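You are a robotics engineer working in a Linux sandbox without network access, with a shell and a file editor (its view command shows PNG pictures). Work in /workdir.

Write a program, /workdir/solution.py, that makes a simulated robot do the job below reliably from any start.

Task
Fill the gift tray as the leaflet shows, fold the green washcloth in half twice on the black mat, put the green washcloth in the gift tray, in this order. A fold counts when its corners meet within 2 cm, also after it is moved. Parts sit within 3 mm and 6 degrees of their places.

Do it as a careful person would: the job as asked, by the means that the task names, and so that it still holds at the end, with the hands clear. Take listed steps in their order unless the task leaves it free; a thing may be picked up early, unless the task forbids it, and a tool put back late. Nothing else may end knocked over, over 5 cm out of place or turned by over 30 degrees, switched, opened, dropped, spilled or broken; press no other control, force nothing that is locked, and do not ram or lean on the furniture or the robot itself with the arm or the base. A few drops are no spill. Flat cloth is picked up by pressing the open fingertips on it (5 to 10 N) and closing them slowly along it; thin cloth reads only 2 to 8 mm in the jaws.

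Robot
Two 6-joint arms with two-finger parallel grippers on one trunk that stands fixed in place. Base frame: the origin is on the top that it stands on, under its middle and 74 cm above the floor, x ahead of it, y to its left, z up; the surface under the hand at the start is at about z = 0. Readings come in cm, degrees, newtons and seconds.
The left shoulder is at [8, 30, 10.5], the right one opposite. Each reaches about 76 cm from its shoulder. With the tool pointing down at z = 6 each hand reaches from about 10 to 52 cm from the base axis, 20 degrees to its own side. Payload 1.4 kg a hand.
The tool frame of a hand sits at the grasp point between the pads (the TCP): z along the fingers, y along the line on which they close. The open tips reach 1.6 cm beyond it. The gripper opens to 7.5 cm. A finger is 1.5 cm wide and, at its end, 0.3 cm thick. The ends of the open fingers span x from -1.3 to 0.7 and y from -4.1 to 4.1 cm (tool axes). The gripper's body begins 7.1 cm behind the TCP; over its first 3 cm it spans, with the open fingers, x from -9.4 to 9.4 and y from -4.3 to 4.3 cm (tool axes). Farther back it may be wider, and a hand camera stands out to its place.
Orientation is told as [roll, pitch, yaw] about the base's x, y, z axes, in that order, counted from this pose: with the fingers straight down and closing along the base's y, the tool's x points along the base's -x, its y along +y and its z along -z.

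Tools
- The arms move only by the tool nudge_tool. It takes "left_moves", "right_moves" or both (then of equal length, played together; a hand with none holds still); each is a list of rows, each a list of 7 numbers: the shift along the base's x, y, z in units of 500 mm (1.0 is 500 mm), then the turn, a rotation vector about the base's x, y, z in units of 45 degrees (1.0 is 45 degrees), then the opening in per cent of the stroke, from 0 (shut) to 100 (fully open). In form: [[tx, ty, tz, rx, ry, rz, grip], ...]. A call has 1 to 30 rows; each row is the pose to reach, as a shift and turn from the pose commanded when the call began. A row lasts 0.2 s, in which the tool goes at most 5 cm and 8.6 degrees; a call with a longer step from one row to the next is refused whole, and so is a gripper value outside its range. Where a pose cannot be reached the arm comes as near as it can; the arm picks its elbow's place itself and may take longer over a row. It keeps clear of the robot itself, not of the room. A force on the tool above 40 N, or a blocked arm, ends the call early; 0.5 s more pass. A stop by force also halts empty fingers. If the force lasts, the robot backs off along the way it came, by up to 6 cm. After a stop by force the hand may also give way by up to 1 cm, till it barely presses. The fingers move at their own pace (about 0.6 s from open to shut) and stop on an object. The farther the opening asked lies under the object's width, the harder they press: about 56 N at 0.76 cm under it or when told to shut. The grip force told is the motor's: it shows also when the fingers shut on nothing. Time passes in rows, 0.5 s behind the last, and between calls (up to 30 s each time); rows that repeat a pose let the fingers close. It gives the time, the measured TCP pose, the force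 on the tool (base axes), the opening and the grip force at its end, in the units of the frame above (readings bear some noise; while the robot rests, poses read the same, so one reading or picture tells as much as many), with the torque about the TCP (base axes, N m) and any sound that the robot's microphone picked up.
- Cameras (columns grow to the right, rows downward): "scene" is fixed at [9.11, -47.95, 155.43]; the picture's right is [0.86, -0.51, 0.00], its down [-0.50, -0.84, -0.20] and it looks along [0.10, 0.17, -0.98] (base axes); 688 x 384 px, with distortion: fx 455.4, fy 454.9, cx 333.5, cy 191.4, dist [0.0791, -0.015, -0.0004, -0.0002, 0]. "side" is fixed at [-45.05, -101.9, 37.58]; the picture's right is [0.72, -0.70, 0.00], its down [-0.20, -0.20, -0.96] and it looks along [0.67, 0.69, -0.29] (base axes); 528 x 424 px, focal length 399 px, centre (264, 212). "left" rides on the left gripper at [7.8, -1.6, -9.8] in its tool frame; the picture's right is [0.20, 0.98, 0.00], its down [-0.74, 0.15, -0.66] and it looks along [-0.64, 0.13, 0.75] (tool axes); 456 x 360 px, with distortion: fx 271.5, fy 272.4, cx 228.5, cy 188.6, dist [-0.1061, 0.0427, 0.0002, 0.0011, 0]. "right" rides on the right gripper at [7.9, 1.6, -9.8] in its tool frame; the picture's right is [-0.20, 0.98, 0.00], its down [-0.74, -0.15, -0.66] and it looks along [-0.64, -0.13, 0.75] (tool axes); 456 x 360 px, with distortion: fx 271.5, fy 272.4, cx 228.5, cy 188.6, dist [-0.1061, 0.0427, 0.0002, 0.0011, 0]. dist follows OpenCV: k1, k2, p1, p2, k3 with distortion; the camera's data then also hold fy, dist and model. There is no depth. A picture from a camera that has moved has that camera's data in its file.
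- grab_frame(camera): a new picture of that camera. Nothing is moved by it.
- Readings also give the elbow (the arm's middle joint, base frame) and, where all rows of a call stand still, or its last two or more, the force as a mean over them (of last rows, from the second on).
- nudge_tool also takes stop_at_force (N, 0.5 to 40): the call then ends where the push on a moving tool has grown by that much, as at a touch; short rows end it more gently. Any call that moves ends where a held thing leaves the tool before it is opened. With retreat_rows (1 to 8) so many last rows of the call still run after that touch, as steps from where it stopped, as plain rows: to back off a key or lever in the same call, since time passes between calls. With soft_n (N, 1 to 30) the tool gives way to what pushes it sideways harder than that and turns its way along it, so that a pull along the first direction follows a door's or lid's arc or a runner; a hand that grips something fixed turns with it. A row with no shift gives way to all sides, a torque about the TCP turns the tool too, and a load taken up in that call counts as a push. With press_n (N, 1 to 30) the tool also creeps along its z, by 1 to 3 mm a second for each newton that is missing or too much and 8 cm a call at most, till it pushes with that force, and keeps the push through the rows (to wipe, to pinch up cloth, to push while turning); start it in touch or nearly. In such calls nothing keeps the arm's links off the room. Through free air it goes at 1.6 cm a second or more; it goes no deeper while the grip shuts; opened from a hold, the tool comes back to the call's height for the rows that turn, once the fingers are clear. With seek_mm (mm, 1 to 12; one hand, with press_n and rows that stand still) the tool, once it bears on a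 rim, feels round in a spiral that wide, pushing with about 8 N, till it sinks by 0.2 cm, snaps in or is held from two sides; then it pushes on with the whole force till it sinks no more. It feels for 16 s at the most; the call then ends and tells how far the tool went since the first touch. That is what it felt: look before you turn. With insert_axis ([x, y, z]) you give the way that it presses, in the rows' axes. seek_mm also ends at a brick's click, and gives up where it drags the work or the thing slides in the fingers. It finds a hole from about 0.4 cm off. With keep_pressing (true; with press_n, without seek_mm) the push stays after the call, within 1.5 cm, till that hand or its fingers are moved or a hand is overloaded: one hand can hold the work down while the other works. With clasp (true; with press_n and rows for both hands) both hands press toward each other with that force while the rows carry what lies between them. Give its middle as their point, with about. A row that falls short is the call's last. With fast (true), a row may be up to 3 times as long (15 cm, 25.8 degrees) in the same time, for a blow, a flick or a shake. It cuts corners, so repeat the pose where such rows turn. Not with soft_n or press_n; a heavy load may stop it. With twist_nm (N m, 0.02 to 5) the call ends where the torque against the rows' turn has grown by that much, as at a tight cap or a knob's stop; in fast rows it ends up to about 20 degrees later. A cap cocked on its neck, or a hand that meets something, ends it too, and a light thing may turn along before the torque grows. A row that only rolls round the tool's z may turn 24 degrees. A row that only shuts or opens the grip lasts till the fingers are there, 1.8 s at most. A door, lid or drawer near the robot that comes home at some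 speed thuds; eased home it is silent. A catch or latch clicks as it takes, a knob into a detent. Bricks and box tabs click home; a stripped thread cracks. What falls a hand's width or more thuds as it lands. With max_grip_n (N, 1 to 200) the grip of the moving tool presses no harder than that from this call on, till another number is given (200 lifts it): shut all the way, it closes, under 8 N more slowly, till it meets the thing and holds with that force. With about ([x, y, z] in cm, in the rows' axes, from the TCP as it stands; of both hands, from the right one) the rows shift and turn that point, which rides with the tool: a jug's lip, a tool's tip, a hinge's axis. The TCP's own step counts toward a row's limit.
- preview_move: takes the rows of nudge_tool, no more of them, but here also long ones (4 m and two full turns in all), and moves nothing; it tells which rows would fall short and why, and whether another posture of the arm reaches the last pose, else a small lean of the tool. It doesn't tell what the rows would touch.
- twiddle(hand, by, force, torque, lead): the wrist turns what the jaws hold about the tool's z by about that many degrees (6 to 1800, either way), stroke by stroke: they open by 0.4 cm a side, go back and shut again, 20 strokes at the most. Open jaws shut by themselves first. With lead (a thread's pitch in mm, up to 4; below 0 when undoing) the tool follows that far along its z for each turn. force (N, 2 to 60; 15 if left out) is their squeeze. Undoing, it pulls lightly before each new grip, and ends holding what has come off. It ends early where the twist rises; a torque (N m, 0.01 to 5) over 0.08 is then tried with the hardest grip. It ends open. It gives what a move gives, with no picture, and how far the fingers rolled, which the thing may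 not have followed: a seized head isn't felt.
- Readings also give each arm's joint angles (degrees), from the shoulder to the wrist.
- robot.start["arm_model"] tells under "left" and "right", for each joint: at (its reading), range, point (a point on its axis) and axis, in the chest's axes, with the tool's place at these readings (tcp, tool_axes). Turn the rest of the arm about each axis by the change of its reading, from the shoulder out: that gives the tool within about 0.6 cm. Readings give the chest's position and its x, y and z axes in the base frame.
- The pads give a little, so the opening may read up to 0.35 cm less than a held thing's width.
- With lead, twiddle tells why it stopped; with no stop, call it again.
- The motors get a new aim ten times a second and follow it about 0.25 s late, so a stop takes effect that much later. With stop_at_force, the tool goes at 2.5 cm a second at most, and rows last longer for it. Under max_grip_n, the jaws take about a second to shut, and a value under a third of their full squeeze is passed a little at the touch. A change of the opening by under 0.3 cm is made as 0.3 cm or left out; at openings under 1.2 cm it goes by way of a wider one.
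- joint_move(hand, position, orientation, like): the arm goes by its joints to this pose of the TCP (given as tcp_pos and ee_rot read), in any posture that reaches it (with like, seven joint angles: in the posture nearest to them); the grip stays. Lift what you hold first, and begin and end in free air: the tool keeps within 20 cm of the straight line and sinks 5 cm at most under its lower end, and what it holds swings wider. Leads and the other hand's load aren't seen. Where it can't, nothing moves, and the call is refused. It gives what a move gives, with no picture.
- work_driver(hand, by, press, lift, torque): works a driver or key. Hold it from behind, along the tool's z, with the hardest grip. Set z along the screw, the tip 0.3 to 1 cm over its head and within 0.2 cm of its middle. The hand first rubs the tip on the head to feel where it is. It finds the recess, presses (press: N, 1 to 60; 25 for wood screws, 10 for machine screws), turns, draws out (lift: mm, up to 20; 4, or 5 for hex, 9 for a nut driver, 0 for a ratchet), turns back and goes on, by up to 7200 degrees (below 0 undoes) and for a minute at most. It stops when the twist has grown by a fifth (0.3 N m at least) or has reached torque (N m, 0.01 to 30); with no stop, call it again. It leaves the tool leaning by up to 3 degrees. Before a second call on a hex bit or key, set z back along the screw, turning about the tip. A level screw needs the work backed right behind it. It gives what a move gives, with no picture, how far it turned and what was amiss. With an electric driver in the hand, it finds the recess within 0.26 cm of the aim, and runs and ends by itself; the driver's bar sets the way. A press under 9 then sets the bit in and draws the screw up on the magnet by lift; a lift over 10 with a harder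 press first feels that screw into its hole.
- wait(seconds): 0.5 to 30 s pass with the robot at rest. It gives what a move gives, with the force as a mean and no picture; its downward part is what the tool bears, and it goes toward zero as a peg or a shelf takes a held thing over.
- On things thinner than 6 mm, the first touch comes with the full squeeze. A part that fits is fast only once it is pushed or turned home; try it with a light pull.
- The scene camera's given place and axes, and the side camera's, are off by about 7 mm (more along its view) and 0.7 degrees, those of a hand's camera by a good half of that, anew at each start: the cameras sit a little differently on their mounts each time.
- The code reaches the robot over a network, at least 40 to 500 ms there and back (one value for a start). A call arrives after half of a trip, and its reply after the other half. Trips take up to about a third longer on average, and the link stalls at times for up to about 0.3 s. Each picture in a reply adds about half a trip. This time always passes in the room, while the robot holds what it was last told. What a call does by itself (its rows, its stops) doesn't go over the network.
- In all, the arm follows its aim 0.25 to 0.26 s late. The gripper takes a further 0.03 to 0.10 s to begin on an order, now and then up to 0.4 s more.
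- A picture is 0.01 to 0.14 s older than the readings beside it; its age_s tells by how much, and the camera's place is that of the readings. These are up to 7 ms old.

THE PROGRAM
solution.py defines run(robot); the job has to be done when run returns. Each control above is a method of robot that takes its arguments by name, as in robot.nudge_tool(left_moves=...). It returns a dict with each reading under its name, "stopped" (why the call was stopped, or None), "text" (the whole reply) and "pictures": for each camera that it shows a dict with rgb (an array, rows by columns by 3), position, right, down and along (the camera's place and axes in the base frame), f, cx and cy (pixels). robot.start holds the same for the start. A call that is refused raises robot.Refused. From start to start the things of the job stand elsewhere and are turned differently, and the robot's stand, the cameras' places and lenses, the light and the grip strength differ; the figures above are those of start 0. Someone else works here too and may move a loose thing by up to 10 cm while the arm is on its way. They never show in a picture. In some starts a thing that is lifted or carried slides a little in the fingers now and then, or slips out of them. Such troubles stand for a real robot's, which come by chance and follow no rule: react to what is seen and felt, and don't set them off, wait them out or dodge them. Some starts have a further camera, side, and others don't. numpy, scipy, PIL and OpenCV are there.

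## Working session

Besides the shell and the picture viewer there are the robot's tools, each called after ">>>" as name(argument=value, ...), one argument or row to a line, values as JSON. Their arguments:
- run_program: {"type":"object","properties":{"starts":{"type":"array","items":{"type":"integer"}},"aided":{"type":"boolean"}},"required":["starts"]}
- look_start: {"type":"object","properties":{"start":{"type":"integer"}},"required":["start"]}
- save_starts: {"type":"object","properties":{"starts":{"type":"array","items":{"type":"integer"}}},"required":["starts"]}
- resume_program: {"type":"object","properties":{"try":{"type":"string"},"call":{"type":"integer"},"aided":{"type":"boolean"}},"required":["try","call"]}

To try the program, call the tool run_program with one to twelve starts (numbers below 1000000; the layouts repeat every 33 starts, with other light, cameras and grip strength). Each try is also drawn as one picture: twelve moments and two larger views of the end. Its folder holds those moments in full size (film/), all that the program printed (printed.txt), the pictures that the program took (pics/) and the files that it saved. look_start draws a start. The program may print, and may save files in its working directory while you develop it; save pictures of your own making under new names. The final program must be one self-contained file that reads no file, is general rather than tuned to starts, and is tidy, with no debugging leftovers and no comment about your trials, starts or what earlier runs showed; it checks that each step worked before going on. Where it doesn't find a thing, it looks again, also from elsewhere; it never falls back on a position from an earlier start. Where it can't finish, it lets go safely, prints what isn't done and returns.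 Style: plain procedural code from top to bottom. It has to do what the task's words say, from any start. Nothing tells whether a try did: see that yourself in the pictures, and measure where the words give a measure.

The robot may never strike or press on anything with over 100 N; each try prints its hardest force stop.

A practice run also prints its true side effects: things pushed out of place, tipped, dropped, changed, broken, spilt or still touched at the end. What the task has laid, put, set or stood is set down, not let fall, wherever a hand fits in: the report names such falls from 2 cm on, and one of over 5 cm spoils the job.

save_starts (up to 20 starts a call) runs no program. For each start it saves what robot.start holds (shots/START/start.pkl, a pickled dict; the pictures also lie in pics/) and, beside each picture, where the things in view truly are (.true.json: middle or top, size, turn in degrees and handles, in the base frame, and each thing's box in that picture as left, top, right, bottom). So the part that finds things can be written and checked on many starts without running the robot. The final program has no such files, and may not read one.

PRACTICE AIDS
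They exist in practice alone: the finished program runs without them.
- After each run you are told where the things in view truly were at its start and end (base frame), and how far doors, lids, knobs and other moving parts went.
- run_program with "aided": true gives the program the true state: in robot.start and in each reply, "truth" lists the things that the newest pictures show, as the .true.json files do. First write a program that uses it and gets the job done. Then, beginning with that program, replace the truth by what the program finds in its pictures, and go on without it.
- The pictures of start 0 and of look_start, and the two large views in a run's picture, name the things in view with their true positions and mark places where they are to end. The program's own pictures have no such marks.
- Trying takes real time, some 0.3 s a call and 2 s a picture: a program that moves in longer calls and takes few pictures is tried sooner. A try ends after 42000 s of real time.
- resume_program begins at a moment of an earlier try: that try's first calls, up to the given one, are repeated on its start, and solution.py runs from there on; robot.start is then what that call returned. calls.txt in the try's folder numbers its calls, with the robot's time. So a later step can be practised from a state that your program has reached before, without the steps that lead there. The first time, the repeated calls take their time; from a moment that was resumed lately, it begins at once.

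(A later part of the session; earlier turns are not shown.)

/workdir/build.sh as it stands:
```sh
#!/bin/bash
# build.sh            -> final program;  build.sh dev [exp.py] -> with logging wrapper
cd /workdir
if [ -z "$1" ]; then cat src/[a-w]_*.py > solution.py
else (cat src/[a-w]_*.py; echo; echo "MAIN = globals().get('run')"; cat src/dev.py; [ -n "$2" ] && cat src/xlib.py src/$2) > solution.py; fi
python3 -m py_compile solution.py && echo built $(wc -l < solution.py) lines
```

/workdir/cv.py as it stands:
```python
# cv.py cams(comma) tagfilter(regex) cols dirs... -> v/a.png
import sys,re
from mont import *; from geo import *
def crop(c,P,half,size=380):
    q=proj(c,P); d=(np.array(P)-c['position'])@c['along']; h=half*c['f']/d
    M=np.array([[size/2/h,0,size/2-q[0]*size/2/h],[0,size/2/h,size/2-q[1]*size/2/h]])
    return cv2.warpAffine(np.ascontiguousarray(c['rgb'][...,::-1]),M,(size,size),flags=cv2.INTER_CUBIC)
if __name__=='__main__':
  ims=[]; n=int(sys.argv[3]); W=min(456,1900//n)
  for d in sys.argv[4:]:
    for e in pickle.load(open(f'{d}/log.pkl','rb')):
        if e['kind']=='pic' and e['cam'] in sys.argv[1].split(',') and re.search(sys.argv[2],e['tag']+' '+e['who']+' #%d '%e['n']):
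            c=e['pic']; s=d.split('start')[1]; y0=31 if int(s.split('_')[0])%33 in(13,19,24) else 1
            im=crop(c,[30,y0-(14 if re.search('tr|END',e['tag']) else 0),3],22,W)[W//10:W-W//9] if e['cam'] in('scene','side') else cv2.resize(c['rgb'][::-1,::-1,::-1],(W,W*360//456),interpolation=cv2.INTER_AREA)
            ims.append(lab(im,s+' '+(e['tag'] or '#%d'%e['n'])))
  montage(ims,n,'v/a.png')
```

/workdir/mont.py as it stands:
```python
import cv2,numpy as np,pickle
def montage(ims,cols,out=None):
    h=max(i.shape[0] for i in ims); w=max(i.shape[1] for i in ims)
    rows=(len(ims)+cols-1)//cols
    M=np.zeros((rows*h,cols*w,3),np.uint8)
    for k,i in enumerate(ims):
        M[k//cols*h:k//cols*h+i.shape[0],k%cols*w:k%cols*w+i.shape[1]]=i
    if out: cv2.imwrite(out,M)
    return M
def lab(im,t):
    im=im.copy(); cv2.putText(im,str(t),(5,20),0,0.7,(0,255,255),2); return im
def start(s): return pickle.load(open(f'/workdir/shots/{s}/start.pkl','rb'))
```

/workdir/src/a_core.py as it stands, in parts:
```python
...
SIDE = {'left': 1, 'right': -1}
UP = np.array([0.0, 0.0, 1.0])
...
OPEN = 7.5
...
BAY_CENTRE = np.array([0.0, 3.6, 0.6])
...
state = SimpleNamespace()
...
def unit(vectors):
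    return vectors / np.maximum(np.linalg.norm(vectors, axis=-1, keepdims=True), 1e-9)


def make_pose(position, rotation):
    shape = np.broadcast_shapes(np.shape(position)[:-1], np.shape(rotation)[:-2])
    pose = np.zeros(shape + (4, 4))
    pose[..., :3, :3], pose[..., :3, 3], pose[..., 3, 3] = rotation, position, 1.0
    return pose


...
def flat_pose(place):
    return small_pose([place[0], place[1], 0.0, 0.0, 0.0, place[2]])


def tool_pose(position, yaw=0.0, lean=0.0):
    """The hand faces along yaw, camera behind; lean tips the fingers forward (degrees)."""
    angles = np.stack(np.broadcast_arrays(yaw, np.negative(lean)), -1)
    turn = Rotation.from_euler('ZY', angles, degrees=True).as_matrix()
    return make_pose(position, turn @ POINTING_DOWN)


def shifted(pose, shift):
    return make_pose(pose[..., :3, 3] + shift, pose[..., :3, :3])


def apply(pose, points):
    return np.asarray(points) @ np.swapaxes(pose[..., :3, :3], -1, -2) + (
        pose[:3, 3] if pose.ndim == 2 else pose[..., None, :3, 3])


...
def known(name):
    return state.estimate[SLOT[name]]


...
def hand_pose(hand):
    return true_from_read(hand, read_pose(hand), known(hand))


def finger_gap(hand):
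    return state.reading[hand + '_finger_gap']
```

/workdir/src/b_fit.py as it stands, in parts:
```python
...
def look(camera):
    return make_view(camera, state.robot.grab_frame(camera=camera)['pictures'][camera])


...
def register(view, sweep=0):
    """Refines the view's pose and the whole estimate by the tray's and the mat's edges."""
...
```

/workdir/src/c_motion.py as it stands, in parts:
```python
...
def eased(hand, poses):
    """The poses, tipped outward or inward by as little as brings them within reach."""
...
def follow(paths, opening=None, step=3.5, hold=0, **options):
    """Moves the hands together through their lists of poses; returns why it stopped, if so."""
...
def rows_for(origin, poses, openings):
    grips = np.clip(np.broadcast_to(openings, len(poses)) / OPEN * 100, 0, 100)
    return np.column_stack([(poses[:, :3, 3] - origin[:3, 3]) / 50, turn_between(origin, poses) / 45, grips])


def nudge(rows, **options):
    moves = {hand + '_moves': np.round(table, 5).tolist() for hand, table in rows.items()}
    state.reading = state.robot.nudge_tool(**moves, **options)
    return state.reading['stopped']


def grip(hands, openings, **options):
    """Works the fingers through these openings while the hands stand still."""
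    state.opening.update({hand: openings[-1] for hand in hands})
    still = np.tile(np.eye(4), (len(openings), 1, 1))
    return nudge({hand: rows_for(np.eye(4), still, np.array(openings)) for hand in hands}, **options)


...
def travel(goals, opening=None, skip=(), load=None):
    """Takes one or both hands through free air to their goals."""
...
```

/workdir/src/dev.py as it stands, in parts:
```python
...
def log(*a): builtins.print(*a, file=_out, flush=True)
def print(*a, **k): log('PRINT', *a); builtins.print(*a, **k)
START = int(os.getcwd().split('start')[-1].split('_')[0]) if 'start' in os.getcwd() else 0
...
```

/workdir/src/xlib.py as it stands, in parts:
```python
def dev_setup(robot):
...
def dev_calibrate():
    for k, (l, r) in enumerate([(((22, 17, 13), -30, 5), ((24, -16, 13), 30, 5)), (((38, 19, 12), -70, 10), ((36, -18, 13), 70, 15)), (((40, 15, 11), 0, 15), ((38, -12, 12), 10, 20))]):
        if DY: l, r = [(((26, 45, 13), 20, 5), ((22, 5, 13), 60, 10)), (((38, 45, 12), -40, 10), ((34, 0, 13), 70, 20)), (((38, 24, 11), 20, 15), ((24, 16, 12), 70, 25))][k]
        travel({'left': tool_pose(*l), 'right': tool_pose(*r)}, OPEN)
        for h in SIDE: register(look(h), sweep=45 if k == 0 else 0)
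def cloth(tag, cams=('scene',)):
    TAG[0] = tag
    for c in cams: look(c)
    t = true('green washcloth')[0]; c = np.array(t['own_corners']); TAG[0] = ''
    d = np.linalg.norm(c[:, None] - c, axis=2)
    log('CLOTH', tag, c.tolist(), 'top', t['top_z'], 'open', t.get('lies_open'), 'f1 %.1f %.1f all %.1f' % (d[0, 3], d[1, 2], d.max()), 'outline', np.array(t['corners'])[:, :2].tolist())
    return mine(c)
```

View /workdir/v/a.png

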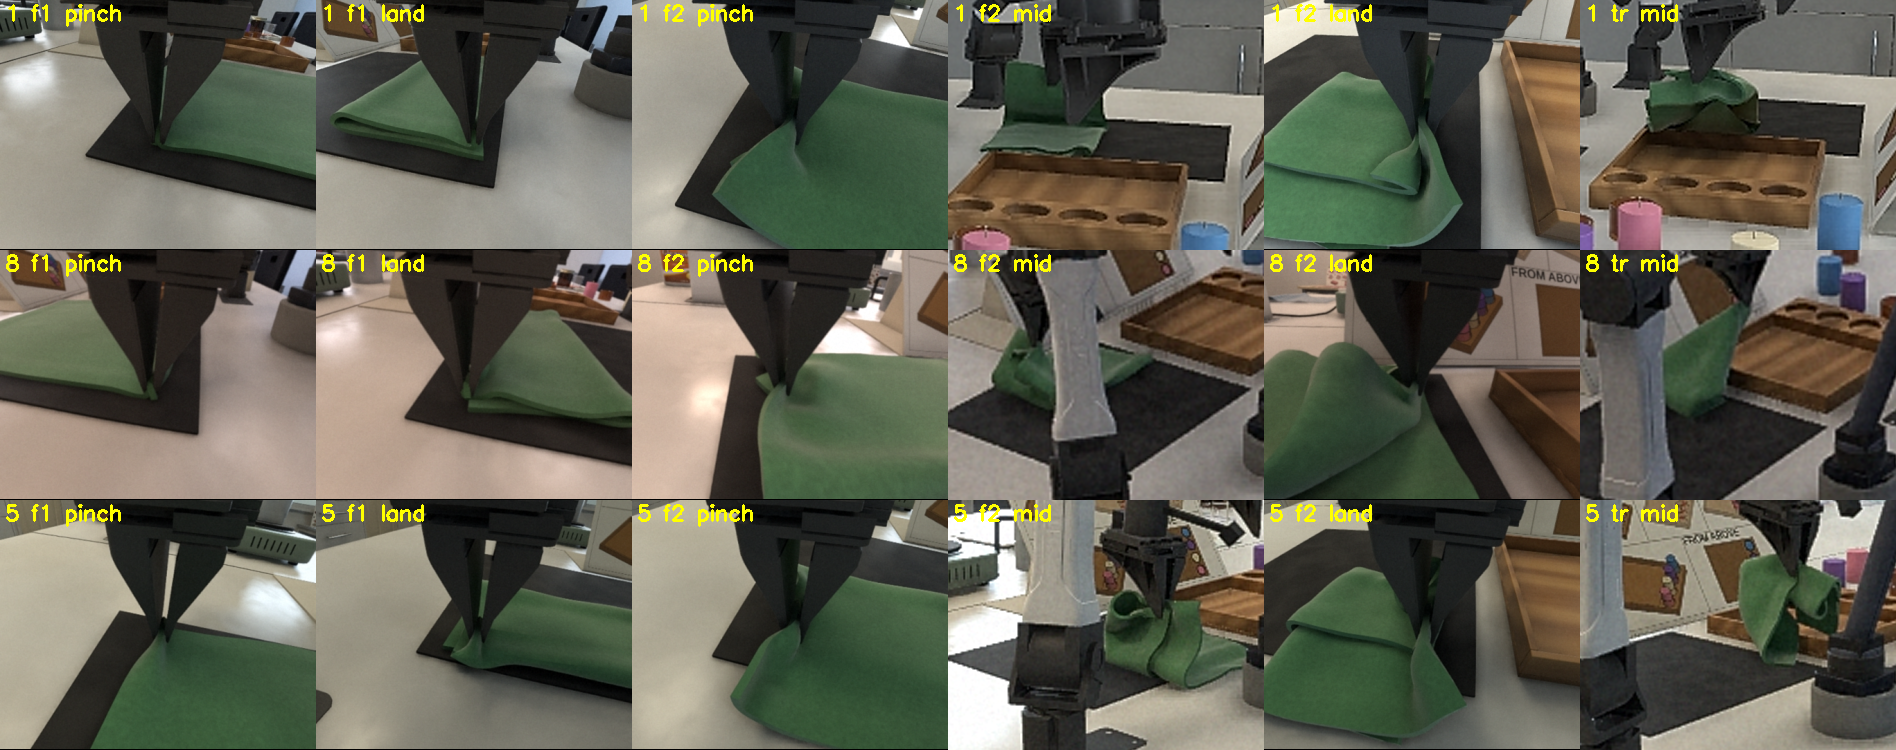

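```bash
cd /workdir; sed -n 14,26p runs/007_start8/calls.txt; for s in 1 5; do grep -v -E "pic|CLOTH|aim|touch|pinched" runs/007_start$s/out.txt | cut -d'|' -f1 | tr '\n' ';'; echo; done; grep -h -v -E "pic|CLOTH|aim|touch|pinched" runs/007_start*/out.txt | sed 's/.*g[0-9.]* //' | sort | uniq -c | sort -rn | head -8 | cut -c1-300
```

```text
14 18.9 s nudge_tool
15 20.8 s nudge_tool
16 29.8 s nudge_tool
17 29.9 s grab_frame
18 30.1 s grab_frame
19 32.4 s nudge_tool
20 32.5 s grab_frame
21 32.8 s grab_frame
22 35.1 s nudge_tool
23 35.2 s grab_frame
24 35.4 s grab_frame
25 51.3 s nudge_tool
26 52.7 s nudge_tool
#1 t=5.0 21r 13s  ;#4 t=8.1 8r 7s  ;#7 t=11.8 13r 9s  ;#11 t=16.5 16r 10s  ;#14 t=17.9 1r 5s  ;#15 t=19.7 6r 20s {'press_n': 7} ;#16 t=27.2 14r 64s {'press_n': 7} ;#17 t=30.8 7r 33s {'press_n': 7} ;#20 t=33.3 8r 16s  ;#23 t=35.8 8r 18s  ;#26 t=42.5 4r 54s  ;#27 t=43.9 4r 10s  ;#28 t=45.5 5r 3s  ;#31 t=49.1 13r 5s  ;#32 t=52.5 14r 5s  ;#34 t=53.6 1r 3s  ;#35 t=55.4 6r 12s {'press_n': 7} ;#36 t=61.6 20r 74s {'press_n': 7} ;#39 t=64.1 8r 31s  ;#42 t=66.8 9r 35s  ;#45 t=73.8 4r 82s  ;#46 t=75.2 4r 18s  ;#47 t=79.8 20r 16s  ;#48 t=83.2 14r 10s  ;#51 t=87.0 14r 11s  ;#53 t=88.1 1r 6s  ;#54 t=89.9 6r 22s {'press_n': 7} ;#55 t=100.3 18r 147s {'press_n': 7} ;#58 t=103.0 9r 33s  ;#61 t=105.6 8r 28s  ;#64 t=107.3 4r 20s  ;#65 t=108.7 4r 17s  ;#66 t=110.1 4r 5s  ;
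#1 t=5.0 21r 13s  ;#4 t=8.2 8r 7s  ;#7 t=12.1 13r 10s  ;#11 t=14.6 5r 5s  ;#14 t=16.1 1r 6s  ;#15 t=17.9 6r 20s {'press_n': 7} ;#16 t=30.9 14r 104s {'press_n': 7} ;#19 t=33.5 8r 25s  ;#22 t=36.3 9r 23s  ;#25 t=39.1 4r 22s  ;#26 t=40.5 4r 10s  ;#27 t=44.0 14r 6s  ;#30 t=47.6 13r 6s  ;#31 t=51.0 14r 9s  ;#33 t=52.1 1r 4s  ;#34 t=54.0 6r 17s {'press_n': 7} ;#35 t=60.4 20r 86s {'press_n': 7} ;#38 t=63.0 8r 29s  ;#41 t=65.7 9r 32s  ;#44 t=67.5 4r 21s  ;#45 t=68.9 4r 16s  ;#46 t=73.7 21r 18s  ;#47 t=77.2 14r 10s  ;#50 t=83.4 25r 20s  ;#52 t=84.6 1r 13s  ;#53 t=86.4 6r 28s {'press_n': 7} ;#54 t=92.8 23r 111s {'press_n': 7} ;#55 t=94.6 6r 27s {'press_n': 7} ;#56 t=96.4 6r 30s {'press_n': 7} ;#59 t=99.0 8r 34s  ;#62 t=101.6 8r 32s  ;#65 t=103.8 4r 30s  ;#66 t=105.2 4r 20s  ;#67 t=106.5 3r 12s  ;
    256  
     13 left the tool; the commanded pose is now the measured one
```

```bash
cd /workdir; cat > src/x3.py <<'EOF'
def tip_pose(p, yaw, lean):
    T = tool_pose(np.array(p, float), yaw, lean); return shifted(T, -1.4 * T[:3, 2])
def tips(h): return apply(hand_pose(h), [0, 0, 1.4])
def pinch(spec, tag, force=7, m=1.2):
    """spec: hand -> (edge point, inward, depth, yaw, lean)"""
    H = list(spec); d = spec[H[0]][2]; g = d + m
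    at = lambda h, z: tip_pose(spec[h][0] + spec[h][1] * (d - m) / 2 + UP * z, *spec[h][3:])
    travel({h: at(h, 2.2) for h in H}, g)
    for h in H: register(look(h))
    follow({h: [at(h, 0.2)] for h in H})
    grip(H, [g] * 4, press_n=force)
    log('touch', *[tips(h) - spec[h][0] for h in H])
    for _ in range(3):
        g0 = max(finger_gap(h) for h in H); gs = np.r_[np.linspace(g0, 1.3, max(int((g0 - 1.3) / 0.4), 0) + 1)[1:], 0]
        rows = {h: rows_for(np.eye(4), make_pose(np.minimum(g0 - gs, max(g0 - .8, 0.01))[:, None] / 2 * spec[h][1] * FOLLOW, np.eye(3)), gs) for h in H}
        state.opening.update({h: 0 for h in H})
        if not nudge(rows, press_n=force): break
    log('pinched', tag, *[(tips(h) - spec[h][0], finger_gap(h)) for h in H])
    cloth(tag + ' pinch', H[:1])
def go(paths, **k):
    for _ in range(3):
        if not follow(paths, **k): return
        cut = min(int(np.argmin([np.linalg.norm(p[:3, 3] - hand_pose(h)[:3, 3]) for p in paths[h]])) for h in paths)
        paths = {h: paths[h][min(cut + 1, len(paths[h]) - 1):] for h in paths}
def let_go(H, g=3):
    rows = {h: rows_for(np.eye(4), make_pose(np.array([.1, .2, .3, 1, 2.5, 5, 7])[:, None] * UP, np.eye(3)), np.array([1.4, 2.2, g, g, g, g, g])) for h in H}
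    state.opening.update({h: g for h in H})
    if nudge(rows): follow({h: eased(h, [shifted(hand_pose(h), UP * 6)]) for h in H})
def arc(h, p, q, yl0, yl1, height, ts, shape, tilt):
    out = []
    for t in ts:
        s = t if shape == 'tri' else (0.5 - 0.5 * np.cos(np.pi * t))
        z = height * (min(1, 2.5 * t, 2.5 * (1 - t)) if shape == 'tri' else np.sin(np.pi * t))
        T = tool_pose(np.zeros(3), *(np.array(yl0) * (1 - t) + np.array(yl1) * t))
        R = Rotation.from_rotvec(unit(np.cross(UP, q - p)) * tilt * min(1, 1.5 * t), degrees=True).as_matrix() @ T[:3, :3]
        out.append(make_pose(p + (q - p) * s + UP * z - 1.4 * R[:, 2], R))
    return list(eased(h, out))
def MAIN(robot):
    global FOLLOW
    dev_setup(robot); dev_calibrate(); v = VARIANTS.index(START); X = np.array([1., 0, 0]); Y = np.array([0, 1., 0])
    FOLLOW = 1.0
    d, height, shape, tilt = [(3, 8, 'tri', 0), (3, 11, 'tri', 0), (3, 11, 'arc', 0), (2.5, 9, 'tri', 30), (3, 6, 'tri', 0), (3, 11, 'arc', 30), (2.3, 9, 'tri', 0), (3, 13, 'arc', 0)][v]
    c = cloth('start'); ts = np.linspace(0, 1, 17)[1:]; K = dict(left=(3, 0), right=(2, 1))
    spec = {h: (c[a] - SIDE[h] * Y * 1.2, -X, d, -90 * SIDE[h], 18) for h, (a, b) in K.items()}
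    pinch(spec, 'f1'); P = {h: tips(h) for h in K}
    land = lambda h, c: c[K[h][1]] * [1, 1, 0] - SIDE[h] * Y * 1.2 + X * (d - .3) + UP * 1.3
    go({h: arc(h, P[h], land(h, c), spec[h][3:], spec[h][3:], height, ts[:12], shape, tilt) for h in K}); c = cloth('f1 mid', ['left', 'right', 'side'])
    go({h: arc(h, P[h], land(h, c), spec[h][3:], spec[h][3:], height, ts[12:], shape, tilt) for h in K}); cloth('f1 land', ['left']); log('tips', *[tips(h) - c[K[h][1]] for h in K])
    let_go(list(K))
    travel({'left': tool_pose([22, 12, 13], -50, 12), 'right': tool_pose([22, -20, 13], 50, 12)}, OPEN); c = cloth('F1', ['left', 'right', 'scene'])
    travel({'right': tool_pose([30, -36, 13], 0, 5)}); h = 'left'
    off, d, height, tilt = [(7, 4, 9, 0), (4, 4, 9, 0), (2, 4, 9, 0), (7, 3.3, 11, 0), (4, 3.3, 11, 25), (7, 4.7, 9, 0), (2, 3.3, 11, 0), (5.5, 4, 11, 25)][v]
    end = lambda c, a, b: (c[a] + c[b]) / 2 * [1, 1, 0] + X * off
    spec = {h: (end(c, 0, 3) + UP * .9, -Y, d, 0, 3)}
    pinch(spec, 'f2'); p = tips(h); land = lambda c: end(c, 1, 2) + Y * (d - .3) + UP * 2
    go({h: arc(h, p, land(c), (0, 3), (0, 5), height, ts[:12], 'tri', tilt)}); c = cloth('f2 mid', ['left', 'side'])
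    go({h: arc(h, p, land(c), (0, 3), (0, 5), height, ts[12:], 'tri', tilt)}); cloth('f2 land', ['left']); log('tips', tips(h) - end(c, 1, 2))
    let_go([h])
    travel({'left': tool_pose([30, 36, 13], 0, 5)}); travel({'right': tool_pose([24, -9, 13], 45, 5)}, OPEN); c = cloth('F2', ['right', 'scene']); h = 'right'
    kind, d = [('c', 5), ('c', 4), ('c', 5.8), (4, 4.5), ('c', 5), (7, 4.5), ('c', 4.5), (2.5, 4.5)][v]
    corner = np.r_[c[:, :2].min(0) * .5 + c[:, :2].mean(0) * .5, 1.2]; bay = apply(flat_pose(known('tray')), BAY_CENTRE)
    if kind == 'c': E, u, yaw, L, goal = corner, unit(X + Y), -45, 19.5 - d, bay + [-7, -7, 0]
    else: E, u, yaw, L, goal = corner + X * kind, Y, 0, 13.7 - d, bay + [-7 + kind, -7, 0]
    pinch({h: (E, u, d, yaw, 3)}, 'tr', m=1.5); p = tips(h); q = goal + u * (d - .5) + UP * 1.2
    A = np.radians(np.arange(15, 91, 15)); bow = lambda a: np.array([np.cos(a), np.sin(a)]) * (0.5 + 0.5 / (np.cos(a) + np.sin(a)))
    up = [p + u * L * (1 - bow(a)[0]) + UP * L * bow(a)[1] for a in A]; top = 5.5
    down = [q + u * (L * (1 - bow(a)[0]) + 1.5) + UP * L * bow(a)[1] for a in A[::-1]]
    path = up + [up[-1] + UP * top] + list(np.linspace(up[-1], down[0], 9)[1:] + UP * top)
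    go({h: list(eased(h, [tip_pose(x, yaw, 3) for x in path]))}, step=2.5); cloth('tr mid', ['right', 'side', 'scene'])
    go({h: list(eased(h, [tip_pose(x, yaw, 3) for x in [down[0] + UP * 2.5] + down + [q]]))}, step=2.5); cloth('tr land', ['right'])
    let_go([h], 4)
    travel({'right': tool_pose([28, -29, 14], 10, 5)}, OPEN); cloth('END', ['right', 'scene'])
VARIANTS = [0, 1, 2, 4, 5, 6, 7, 8]
EOF
./build.sh dev x3.py
```

```text
built 821 lines
```

>>> run_program(
  starts=[0,1,2,4,5,6,7,8],
  aided=true,
)

```text
start 0: the program ran to its end; ended at 83 s after 62 calls; force stops 0; side effects: none; picture: runs/008_start0/film.png
truly, at the start (base frame, cm): votive glass middle [7.7, -47.7, 1.8], turned 134.0 degrees; pink votive candle middle [33.8, -69.8, 3.4], turned -14.0 degrees; votive glass middle [26.7, -51.7, 1.8], turned -12.0 degrees; cream votive candle middle [0.6, -60.6, 3.4], turned -79.0 degrees; votive glass middle [47.1, -71.1, 1.8], turned 94.0 degrees; purple votive candle middle [42.2, -52.3, 3.4], turned -54.0 degrees; votive glass middle [55.6, -55.0, 1.8], turned 164.0 degrees; blue votive candle middle [17.2, -70.5, 3.4], turned 107.0 degrees; green washcloth middle [29.9, 1.4, 0.6], its own corners [[14.9, 15.6, 0.6], [15.6, -12.5, 0.6], [44.0, -12.3, 0.6], [43.3, 15.8, 0.6]], 100% lying open; black mat top [29.8, 1.5, 0.3], turned -90.0 degrees; gift tray top [28.8, -28.4, 0.6], turned -90.0 degrees; probe thermometer middle [9.4, -80.0, 0.9], turned 0.0 degrees; jar lid middle [12.2, -88.8, 8.4], turned -150.0 degrees; candle jar middle [12.2, -88.8, 4.5], turned -150.0 degrees; gift tray middle [28.8, -32.0, 1.4], turned -90.0 degrees; copper tray middle [9.5, -89.5, 0.7], turned -88.0 degrees
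truly, at the end (base frame, cm): votive glass middle [7.7, -47.7, 1.8], turned 134.0 degrees; pink votive candle middle [33.8, -69.8, 3.4], turned -14.0 degrees; votive glass middle [26.7, -51.7, 1.8], turned -12.0 degrees; cream votive candle middle [0.6, -60.6, 3.4], turned -79.0 degrees; votive glass middle [47.1, -71.1, 1.8], turned 94.0 degrees; purple votive candle middle [42.2, -52.3, 3.4], turned -54.0 degrees; votive glass middle [55.6, -55.0, 1.8], turned 164.0 degrees; blue votive candle middle [17.2, -70.5, 3.4], turned 107.0 degrees; green washcloth middle [30.2, -25.1, 2.0], its own corners [[22.7, -32.6, 2.9], [23.4, -13.5, 0.7], [24.0, -33.3, 1.1], [24.0, -33.8, 1.8]], 35% lying open; black mat top [29.8, 1.5, 0.3], turned -90.0 degrees; gift tray top [28.8, -28.4, 0.6], turned -90.0 degrees; gift tray middle [28.8, -32.0, 1.4], turned -90.0 degrees; leaflet middle [56.3, -24.7, 13.3], turned -91.0 degrees

start 1: the program ran to its end; ended at 83 s after 62 calls; force stops 0; side effects: none; picture: runs/008_start1/film.png
truly, at the start (base frame, cm): votive glass middle [18.6, -61.1, 1.8], turned -178.0 degrees; pink votive candle middle [31.1, -53.9, 3.4], turned 78.0 degrees; votive glass middle [23.5, -53.9, 1.8], turned -2.0 degrees; cream votive candle middle [37.6, -67.9, 3.4], turned 59.0 degrees; votive glass middle [4.7, -63.2, 1.8], turned 134.0 degrees; purple votive candle middle [21.5, -70.1, 3.4], turned 135.0 degrees; votive glass middle [49.9, -67.6, 1.8], turned 126.0 degrees; blue votive candle middle [44.4, -54.1, 3.4], turned 150.0 degrees; green washcloth middle [29.9, 1.4, 0.6], its own corners [[14.9, 15.6, 0.6], [15.6, -12.5, 0.6], [44.0, -12.3, 0.6], [43.3, 15.8, 0.6]], 100% lying open; black mat top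 [29.8, 1.5, 0.3], turned -90.0 degrees; gift tray top [28.8, -28.4, 0.6], turned -90.0 degrees; probe thermometer middle [9.4, -80.0, 0.9], turned 0.0 degrees; jar lid middle [12.2, -88.8, 8.4], turned -150.0 degrees; candle jar middle [12.2, -88.8, 4.5], turned -150.0 degrees; copper tray middle [9.5, -89.5, 0.7], turned -88.0 degrees; plastic beaker middle [4.9, -90.0, 3.5], turned -58.0 degrees
truly, at the end (base frame, cm): votive glass middle [18.6, -61.1, 1.8], turned -178.0 degrees; pink votive candle middle [31.1, -53.9, 3.4], turned 78.0 degrees; votive glass middle [23.5, -53.9, 1.8], turned -2.0 degrees; cream votive candle middle [37.6, -67.9, 3.4], turned 59.0 degrees; votive glass middle [4.7, -63.2, 1.8], turned 134.0 degrees; purple votive candle middle [21.5, -70.1, 3.4], turned 135.0 degrees; votive glass middle [49.9, -67.6, 1.8], turned 126.0 degrees; blue votive candle middle [44.4, -54.1, 3.4], turned 150.0 degrees; green washcloth middle [30.0, -21.5, 2.3], its own corners [[22.9, -34.1, 1.9], [21.5, -16.3, 0.3], [39.9, -15.1, 2.0], [24.4, -35.0, 1.1]], 41% lying open; gift tray top [28.8, -28.4, 0.6], turned -90.0 degrees; gift tray middle [28.8, -32.0, 1.4], turned -90.0 degrees; leaflet middle [56.7, -25.0, 13.3], turned -90.0 degrees

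start 2: the program ran to its end; ended at 86 s after 62 calls; force stops 0; side effects: none; picture: runs/008_start2/film.png
truly, at the start (base frame, cm): votive glass middle [9.1, -58.2, 1.8], turned 98.0 degrees; pink votive candle middle [1.6, -66.6, 3.4], turned 9.0 degrees; votive glass middle [25.5, -62.6, 1.8], turned -44.0 degrees; cream votive candle middle [17.4, -52.9, 3.4], turned 138.0 degrees; votive glass middle [48.6, -56.4, 1.8], turned -52.0 degrees; purple votive candle middle [42.6, -66.8, 3.4], turned -61.0 degrees; votive glass middle [38.4, -51.4, 1.8], turned 173.0 degrees; blue votive candle middle [29.7, -54.4, 3.4], turned 44.0 degrees; green washcloth middle [29.9, 1.4, 0.6], its own corners [[14.9, 15.6, 0.6], [15.6, -12.5, 0.6], [44.0, -12.3, 0.6], [43.3, 15.8, 0.6]], 100% lying open; black mat top [29.8, 1.5, 0.3], turned -90.0 degrees; gift tray top [28.8, -28.4, 0.6], turned -90.0 degrees; probe thermometer middle [9.4, -80.0, 0.9], turned 0.0 degrees; jar lid middle [12.2, -88.8, 8.4], turned -150.0 degrees; candle jar middle [12.2, -88.8, 4.5], turned -150.0 degrees; copper tray middle [9.5, -89.5, 0.7], turned -88.0 degrees; plastic beaker middle [4.9, -90.0, 3.5], turned -58.0 degrees
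truly, at the end (base frame, cm): votive glass middle [9.1, -58.2, 1.8], turned 98.0 degrees; pink votive candle middle [1.6, -66.6, 3.4], turned 9.0 degrees; votive glass middle [25.5, -62.6, 1.8], turned -44.0 degrees; cream votive candle middle [17.4, -52.9, 3.4], turned 138.0 degrees; votive glass middle [48.6, -56.4, 1.8], turned -52.0 degrees; purple votive candle middle [42.6, -66.8, 3.4], turned -61.0 degrees; votive glass middle [38.4, -51.4, 1.8], turned 173.0 degrees; blue votive candle middle [29.7, -54.4, 3.4], turned 44.0 degrees; green washcloth middle [31.1, -24.3, 2.0], its own corners [[24.4, -30.6, 2.7], [23.2, -15.5, 1.1], [23.9, -32.4, 0.9], [24.8, -32.9, 1.6]], 34% lying open; black mat top [29.8, 1.5, 0.3], turned -90.0 degrees; gift tray top [28.8, -28.4, 0.6], turned -90.0 degrees; gift tray middle [28.8, -32.0, 1.4], turned -90.0 degrees; leaflet middle [56.7, -25.0, 13.3], turned -90.0 degrees

start 4: the program ran to its end; ended at 104 s after 61 calls; force stops 0; side effects: none; picture: runs/008_start4/film.png
truly, at the start (base frame, cm): votive glass middle [38.4, -58.1, 1.8], turned 178.0 degrees; pink votive candle middle [18.3, -58.5, 3.4], turned -116.0 degrees; votive glass middle [27.6, -54.5, 1.8], turned 91.0 degrees; cream votive candle middle [10.5, -67.3, 3.4], turned 68.0 degrees; votive glass middle [32.3, -68.3, 1.8], turned -134.0 degrees; purple votive candle middle [0.5, -45.8, 3.4], turned 48.0 degrees; votive glass middle [49.9, -64.0, 1.8], turned 133.0 degrees; blue votive candle middle [46.8, -55.6, 3.4], turned -12.0 degrees; green washcloth middle [29.9, 1.4, 0.6], its own corners [[14.9, 15.6, 0.6], [15.6, -12.5, 0.6], [44.0, -12.3, 0.6], [43.3, 15.8, 0.6]], 100% lying open; black mat top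 [29.8, 1.5, 0.3], turned -90.0 degrees; gift tray top [28.8, -28.4, 0.6], turned -90.0 degrees; probe thermometer middle [9.4, -80.0, 0.9], turned 0.0 degrees; jar lid middle [12.2, -88.8, 8.4], turned -150.0 degrees; candle jar middle [12.2, -88.8, 4.5], turned -150.0 degrees; gift tray middle [28.8, -32.0, 1.4], turned -90.0 degrees; copper tray middle [9.5, -89.5, 0.7], turned -88.0 degrees
truly, at the end (base frame, cm): votive glass middle [38.4, -58.1, 1.8], turned 178.0 degrees; pink votive candle middle [18.3, -58.5, 3.4], turned -116.0 degrees; votive glass middle [27.6, -54.5, 1.8], turned 91.0 degrees; cream votive candle middle [10.5, -67.3, 3.4], turned 68.0 degrees; votive glass middle [32.3, -68.3, 1.8], turned -134.0 degrees; purple votive candle middle [0.5, -45.8, 3.4], turned 48.0 degrees; votive glass middle [49.9, -64.0, 1.8], turned 133.0 degrees; blue votive candle middle [46.8, -55.6, 3.4], turned -12.0 degrees; green washcloth middle [28.0, -20.2, 2.1], its own corners [[17.9, -10.8, 0.6], [20.9, -20.4, 0.9], [24.0, -30.1, 1.0], [20.1, -11.8, 1.4]], 37% lying open; black mat top [29.8, 1.5, 0.3], turned -90.0 degrees; gift tray top [28.8, -28.4, 0.6], turned -90.0 degrees; gift tray middle [28.8, -32.0, 1.4], turned -90.0 degrees; leaflet middle [56.7, -25.0, 13.3], turned -90.0 degrees

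start 5: the program ran to its end; ended at 84 s after 62 calls; force stops 0; side effects: none; picture: runs/008_start5/film.png
truly, at the start (base frame, cm): votive glass middle [11.6, -52.6, 1.8], turned 13.0 degrees; pink votive candle middle [46.2, -62.8, 3.4], turned 101.0 degrees; votive glass middle [7.1, -68.6, 1.8], turned 125.0 degrees; cream votive candle middle [4.0, -57.5, 3.4], turned -178.0 degrees; votive glass middle [36.8, -61.2, 1.8], turned -93.0 degrees; purple votive candle middle [43.3, -51.9, 3.4], turned -59.0 degrees; votive glass middle [28.4, -51.6, 1.8], turned -54.0 degrees; blue votive candle middle [36.7, -68.7, 3.4], turned -7.0 degrees; green washcloth middle [29.9, 1.4, 0.6], its own corners [[14.9, 15.6, 0.6], [15.6, -12.5, 0.6], [44.0, -12.3, 0.6], [43.3, 15.8, 0.6]], 100% lying open; black mat top [29.8, 1.5, 0.3], turned -90.0 degrees; gift tray top [28.8, -28.4, 0.6], turned -90.0 degrees; probe thermometer middle [9.4, -80.0, 0.9], turned 0.0 degrees; jar lid middle [12.2, -88.8, 8.4], turned -150.0 degrees; candle jar middle [12.2, -88.8, 4.5], turned -150.0 degrees; copper tray middle [9.5, -89.5, 0.7], turned -88.0 degrees; plastic beaker middle [4.9, -90.0, 3.5], turned -58.0 degrees
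truly, at the end (base frame, cm): votive glass middle [11.6, -52.6, 1.8], turned 13.0 degrees; pink votive candle middle [46.2, -62.8, 3.4], turned 101.0 degrees; votive glass middle [7.1, -68.6, 1.8], turned 125.0 degrees; cream votive candle middle [4.0, -57.5, 3.4], turned -178.0 degrees; votive glass middle [36.8, -61.2, 1.8], turned -93.0 degrees; purple votive candle middle [43.3, -51.9, 3.4], turned -59.0 degrees; votive glass middle [28.4, -51.6, 1.8], turned -54.0 degrees; blue votive candle middle [36.7, -68.7, 3.4], turned -7.0 degrees; green washcloth middle [30.3, -25.2, 2.0], its own corners [[22.4, -32.7, 2.9], [23.9, -13.2, 0.7], [23.6, -32.9, 1.1], [24.3, -34.5, 1.8]], 35% lying open; black mat top [29.8, 1.5, 0.3], turned -90.0 degrees; gift tray top [28.8, -28.4, 0.6], turned -90.0 degrees; gift tray middle [28.8, -32.0, 1.4], turned -90.0 degrees; leaflet middle [56.7, -25.0, 13.3], turned -90.0 degrees

start 6: the program ran to its end; ended at 82 s after 61 calls; force stops 0; side effects: none; picture: runs/008_start6/film.png
truly, at the start (base frame, cm): votive glass middle [4.0, -52.3, 1.8], turned -139.0 degrees; pink votive candle middle [17.9, -57.4, 3.4], turned 171.0 degrees; votive glass middle [14.0, -69.7, 1.8], turned -167.0 degrees; cream votive candle middle [30.6, -65.8, 3.4], turned -22.0 degrees; votive glass middle [45.8, -52.8, 1.8], turned 134.0 degrees; purple votive candle middle [41.5, -61.1, 3.4], turned -179.0 degrees; votive glass middle [59.2, -58.8, 1.8], turned 82.0 degrees; blue votive candle middle [33.8, -53.7, 3.4], turned 147.0 degrees; green washcloth middle [29.9, 1.4, 0.6], its own corners [[14.9, 15.6, 0.6], [15.6, -12.5, 0.6], [44.0, -12.3, 0.6], [43.3, 15.8, 0.6]], 100% lying open; black mat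 top [29.8, 1.5, 0.3], turned -90.0 degrees; gift tray top [28.8, -28.4, 0.6], turned -90.0 degrees; probe thermometer middle [9.4, -80.0, 0.9], turned 0.0 degrees; jar lid middle [12.2, -88.8, 8.4], turned -150.0 degrees; candle jar middle [12.2, -88.8, 4.5], turned -150.0 degrees; copper tray middle [9.5, -89.5, 0.7], turned -88.0 degrees; plastic beaker middle [4.9, -90.0, 3.5], turned -58.0 degrees
truly, at the end (base frame, cm): votive glass middle [4.0, -52.3, 1.8], turned -139.0 degrees; pink votive candle middle [17.9, -57.4, 3.4], turned 171.0 degrees; votive glass middle [14.0, -69.7, 1.8], turned -167.0 degrees; cream votive candle middle [30.6, -65.8, 3.4], turned -22.0 degrees; votive glass middle [45.8, -52.8, 1.8], turned 134.0 degrees; purple votive candle middle [41.5, -61.1, 3.4], turned -179.0 degrees; votive glass middle [59.2, -58.8, 1.8], turned 82.0 degrees; blue votive candle middle [33.8, -53.7, 3.4], turned 147.0 degrees; green washcloth middle [28.8, -24.8, 2.2], its own corners [[22.3, -32.0, 1.3], [18.2, -23.0, 0.9], [25.6, -31.7, 0.9], [23.7, -33.6, 0.9]], 31% lying open; black mat top [29.8, 1.5, 0.3], turned -90.0 degrees; gift tray top [28.8, -28.4, 0.6], turned -90.0 degrees; gift tray middle [28.8, -32.0, 1.4], turned -90.0 degrees; leaflet middle [56.4, -25.6, 13.3], turned -91.0 degrees

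start 7: the program ran to its end; ended at 90 s after 62 calls; force stops 0; side effects: none; picture: runs/008_start7/film.png
truly, at the start (base frame, cm): votive glass middle [7.6, -49.4, 1.8], turned 15.0 degrees; pink votive candle middle [24.3, -59.5, 3.4], turned -118.0 degrees; votive glass middle [12.1, -61.0, 1.8], turned 4.0 degrees; cream votive candle middle [12.7, -69.1, 3.4], turned -143.0 degrees; votive glass middle [36.8, -55.9, 1.8], turned 22.0 degrees; purple votive candle middle [45.4, -64.7, 3.4], turned 74.0 degrees; votive glass middle [44.8, -55.3, 1.8], turned 179.0 degrees; blue votive candle middle [32.1, -69.5, 3.4], turned -28.0 degrees; green washcloth middle [29.9, 1.4, 0.6], its own corners [[14.9, 15.6, 0.6], [15.6, -12.5, 0.6], [44.0, -12.3, 0.6], [43.3, 15.8, 0.6]], 100% lying open; black mat top [29.8, 1.5, 0.3], turned -90.0 degrees; gift tray top [28.8, -28.4, 0.6], turned -90.0 degrees; probe thermometer middle [9.4, -80.0, 0.9], turned 0.0 degrees; jar lid middle [12.2, -88.8, 8.4], turned -150.0 degrees; candle jar middle [12.2, -88.8, 4.5], turned -150.0 degrees; copper tray middle [9.5, -89.5, 0.7], turned -88.0 degrees; plastic beaker middle [4.9, -90.0, 3.5], turned -58.0 degrees
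truly, at the end (base frame, cm): votive glass middle [7.6, -49.4, 1.8], turned 15.0 degrees; pink votive candle middle [25.8, -54.6, 3.4], turned -117.0 degrees; votive glass middle [12.1, -61.0, 1.8], turned 4.0 degrees; cream votive candle middle [12.7, -69.1, 3.4], turned -143.0 degrees; votive glass middle [36.8, -55.9, 1.8], turned 22.0 degrees; purple votive candle middle [45.4, -64.7, 3.4], turned 74.0 degrees; votive glass middle [44.8, -55.3, 1.8], turned 179.0 degrees; blue votive candle middle [32.1, -69.5, 3.4], turned -28.0 degrees; green washcloth middle [30.3, -24.8, 2.3], its own corners [[22.2, -31.4, 1.2], [24.6, -13.3, 0.7], [24.1, -33.5, 2.3], [24.6, -33.9, 3.1]], 30% lying open; black mat top [29.8, 1.5, 0.3], turned -90.0 degrees; gift tray top [28.8, -28.4, 0.6], turned -90.0 degrees; gift tray middle [28.8, -32.0, 1.4], turned -90.0 degrees; leaflet middle [56.7, -25.0, 13.3], turned -90.0 degrees

start 8: the program ran to its end; ended at 80 s after 61 calls; force stops 0; side effects: none; picture: runs/008_start8/film.png
truly, at the start (base frame, cm): votive glass middle [23.3, -69.3, 1.8], turned -24.0 degrees; pink votive candle middle [9.8, -55.6, 3.4], turned 87.0 degrees; votive glass middle [25.9, -51.5, 1.8], turned 64.0 degrees; cream votive candle middle [0.4, -43.3, 3.4], turned 121.0 degrees; votive glass middle [1.1, -61.5, 1.8], turned 84.0 degrees; purple votive candle middle [34.1, -51.8, 3.4], turned 17.0 degrees; votive glass middle [48.1, -71.1, 1.8], turned 167.0 degrees; blue votive candle middle [41.9, -56.6, 3.4], turned -45.0 degrees; green washcloth middle [29.9, 1.4, 0.6], its own corners [[14.9, 15.6, 0.6], [15.6, -12.5, 0.6], [44.0, -12.3, 0.6], [43.3, 15.8, 0.6]], 100% lying open; black mat top [29.8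, 1.5, 0.3], turned -90.0 degrees; gift tray top [28.8, -28.4, 0.6], turned -90.0 degrees; probe thermometer middle [9.4, -80.0, 0.9], turned 0.0 degrees; jar lid middle [12.2, -88.8, 8.4], turned -150.0 degrees; candle jar middle [12.2, -88.8, 4.5], turned -150.0 degrees; gift tray middle [28.8, -32.0, 1.4], turned -90.0 degrees; copper tray middle [9.5, -89.5, 0.7], turned -88.0 degrees
truly, at the end (base frame, cm): votive glass middle [23.3, -69.3, 1.8], turned -24.0 degrees; pink votive candle middle [9.8, -55.6, 3.4], turned 87.0 degrees; votive glass middle [25.9, -51.5, 1.8], turned 64.0 degrees; cream votive candle middle [0.4, -43.3, 3.4], turned 121.0 degrees; votive glass middle [1.1, -61.5, 1.8], turned 84.0 degrees; purple votive candle middle [34.1, -51.8, 3.4], turned 17.0 degrees; votive glass middle [48.1, -71.1, 1.8], turned 167.0 degrees; blue votive candle middle [41.9, -56.6, 3.4], turned -45.0 degrees; green washcloth middle [27.4, -24.6, 2.1], its own corners [[24.7, -32.6, 3.4], [16.3, -16.9, 2.9], [20.6, -33.9, 1.1], [24.5, -34.2, 1.5]], 38% lying open; black mat top [29.8, 1.5, 0.3], turned -90.0 degrees; gift tray top [28.8, -28.4, 0.6], turned -90.0 degrees; gift tray middle [28.8, -32.0, 1.4], turned -90.0 degrees; leaflet middle [56.7, -25.0, 13.3], turned -90.0 degrees
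```

```bash
cd /workdir; cat > cs.py <<'EOF'
import sys,re,numpy as np
for d in sys.argv[1:]:
    print(d.split('/')[-1],end=' ')
    for l in open(d+'/out.txt'):
        m=re.match(r'CLOTH (start|F1|F2|END|\w+ mid) (\[\[.*?\]\]) top (\S+) open (\S+)',l)
        if m:
            c=np.array(eval(m[2])); D=np.linalg.norm(c[:,None]-c,axis=2); f=lambda v:'(%.1f %.1f)'%tuple(v[:2])
            if m[1]=='start': c0=c
            elif m[1]=='F1': print('F1',f(c[3]-c[0]),f(c[2]-c[1]),'drag',f((c-c0)[:2].mean(0)),'top',m[3]); c0=c
            elif m[1] in('F2','END'): print('  ',m[1],'L2',f(c[2]-c[1]),'L3',f(c[3]-c[1]),'L4',f(c[0]-c[1]),'max %.1f'%D.max(),'L1 at',f(c[1]),'top',m[3],'open',m[4])
        elif l.startswith(('pinched','Error')) or 'Error' in l: print('  ',re.sub(r'array|[\(\)\[\]]|pinched','',re.sub(' +',' ',l.strip())),end=' | ')
EOF
python3 cs.py runs/008_start*; python3 cv.py right,side 'F2|END|tr mid|tr pinch|tr land' 6 runs/008_start*
```

```text
008_start0     f1 -2.49, -0.24, 0.22, 0.48 -2.6 , 0.23, 0.2 , 0.47 | F1 (1.2 -0.4) (1.0 0.0) drag (0.2 -0.0) top 2.0
    f2 -0.11, -3.53, 0.06, 0.86 |    F2 L2 (0.9 0.1) L3 (1.5 -0.1) L4 (0.6 1.2) max 2.6 L1 at (15.9 -12.6) top 4.1 open 0.26
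    tr 3.46, 3.52, 0.22, 0.72 |    END L2 (0.6 -19.8) L3 (0.6 -20.3) L4 (-0.7 -19.1) max 20.3 L1 at (23.4 -13.5) top 4.4 open 0.35
008_start1     f1 -2.47, -0.33, 0.11, 0.35 -1.8 , 0.56, 0.41, 0.23 | F1 (1.2 -0.7) (1.9 -0.1) drag (0.3 0.0) top 2.3
    f2 -0.09, -3.51, 0.03, 0.78 |    F2 L2 (1.7 -0.1) L3 (2.1 -0.1) L4 (0.9 1.4) max 3.0 L1 at (16.0 -12.5) top 4.4 open 0.28
    tr 2.75, 2.91, 0.3 , 0.39 |    END L2 (18.4 1.2) L3 (2.9 -18.7) L4 (1.4 -17.8) max 25.5 L1 at (21.5 -16.3) top 5.8 open 0.41
008_start2     f1 -2.5 , -0.27, 0.1 , 0.42 -2.52, 0.33, 0.25, 0.45 | F1 (0.1 -0.1) (-1.5 0.3) drag (0.5 -0.0) top 2.1
    f2 -0.06, -3.5 , 0.04, 1.01 |    F2 L2 (-1.4 0.2) L3 (0.1 0.0) L4 (0.0 2.6) max 4.0 L1 at (16.0 -12.6) top 5.4 open 0.3
    tr 3.76, 3.98, 0.41, 0.81 |    END L2 (0.7 -16.9) L3 (1.6 -17.4) L4 (1.2 -15.1) max 17.5 L1 at (23.2 -15.5) top 4.7 open 0.34
008_start4     f1 -1.11, -0.45, 0.1 , 0.36 -1.43, 0.52, 0.18, 0.34 | F1 (2.7 -0.2) (2.6 0.5) drag (0.1 -0.0) top 2.4
    f2 -2.96, -3.17, 0.2 , 0.0 |    F2 L2 (2.6 0.5) L3 (2.4 27.9) L4 (-0.6 28.2) max 28.2 L1 at (15.7 -12.6) top 2.4 open 0.54
    tr -0.16, 2.88, -0.26, 0.79 |    END L2 (3.1 -9.7) L3 (-0.8 8.6) L4 (-3.0 9.6) max 20.2 L1 at (20.9 -20.4) top 4.8 open 0.37
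008_start5     f1 -2.48, -0.22, 0.15, 0.34 -2.33, 0.37, 0.29, 0.43 | F1 (1.5 -0.6) (1.5 0.0) drag (0.5 -0.0) top 1.9
    f2  0.1 , -2.9 , 0.03, 0.86 |    F2 L2 (1.0 0.1) L3 (2.3 -1.1) L4 (0.9 0.2) max 2.9 L1 at (16.3 -12.6) top 4.5 open 0.28
    tr 3.34, 3.68, 0.14, 0.67 |    END L2 (-0.3 -19.7) L3 (0.4 -21.3) L4 (-1.5 -19.5) max 21.3 L1 at (23.9 -13.2) top 4.5 open 0.35
008_start6     f1 -2.53, -0.41, 0.32, 0.41 -2.04, 0.17, 0.99, 0.21 | F1 (1.1 -0.6) (1.1 0.5) drag (0.2 0.0) top 2.0
    f2 -0.21, -4.31, 0.26, 0.75 |    F2 L2 (0.9 0.5) L3 (1.5 -0.6) L4 (1.2 0.4) max 2.7 L1 at (15.7 -12.5) top 4.2 open 0.26
    tr 0.01, 3.91, 0.39, 0.82 |    END L2 (7.4 -8.7) L3 (5.5 -10.6) L4 (4.1 -9.0) max 11.9 L1 at (18.2 -23.0) top 5.9 open 0.31
008_start7     f1 -0.79, -0.5 , 0.3 , 0.14 -1.11, 0.44, 0.36, 0.38 | F1 (1.7 -0.4) (1.7 0.2) drag (0.6 0.0) top 2.0
    f2  0.04, -2.85, 0.05, 0.84 |    F2 L2 (1.4 0.4) L3 (2.9 0.3) L4 (1.4 2.8) max 4.1 L1 at (16.2 -12.5) top 5.3 open 0.3
    tr 3.07, 3.24, 0.22, 0.45 |    END L2 (-0.5 -20.2) L3 (0.0 -20.6) L4 (-2.4 -18.1) max 20.7 L1 at (24.6 -13.3) top 5.4 open 0.3
008_start8     f1 -2.39, -0.27, 0.22, 0.47 -2.48, 0.4 , 0.2 , 0.37 | F1 (-1.2 -0.5) (-2.3 0.2) drag (0.4 -0.0) top 2.0
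    f2 -0.02, -3.59, 0.04, 1.02 |    F2 L2 (-2.3 0.2) L3 (2.5 -0.8) L4 (2.8 1.1) max 5.4 L1 at (16.1 -12.6) top 3.2 open 0.32
    tr 0.04, 4.12, 0.14, 0.87 |    END L2 (4.3 -17.0) L3 (8.2 -17.3) L4 (8.4 -15.7) max 19.2 L1 at (16.3 -16.9) top 5.0 open 0.38
```

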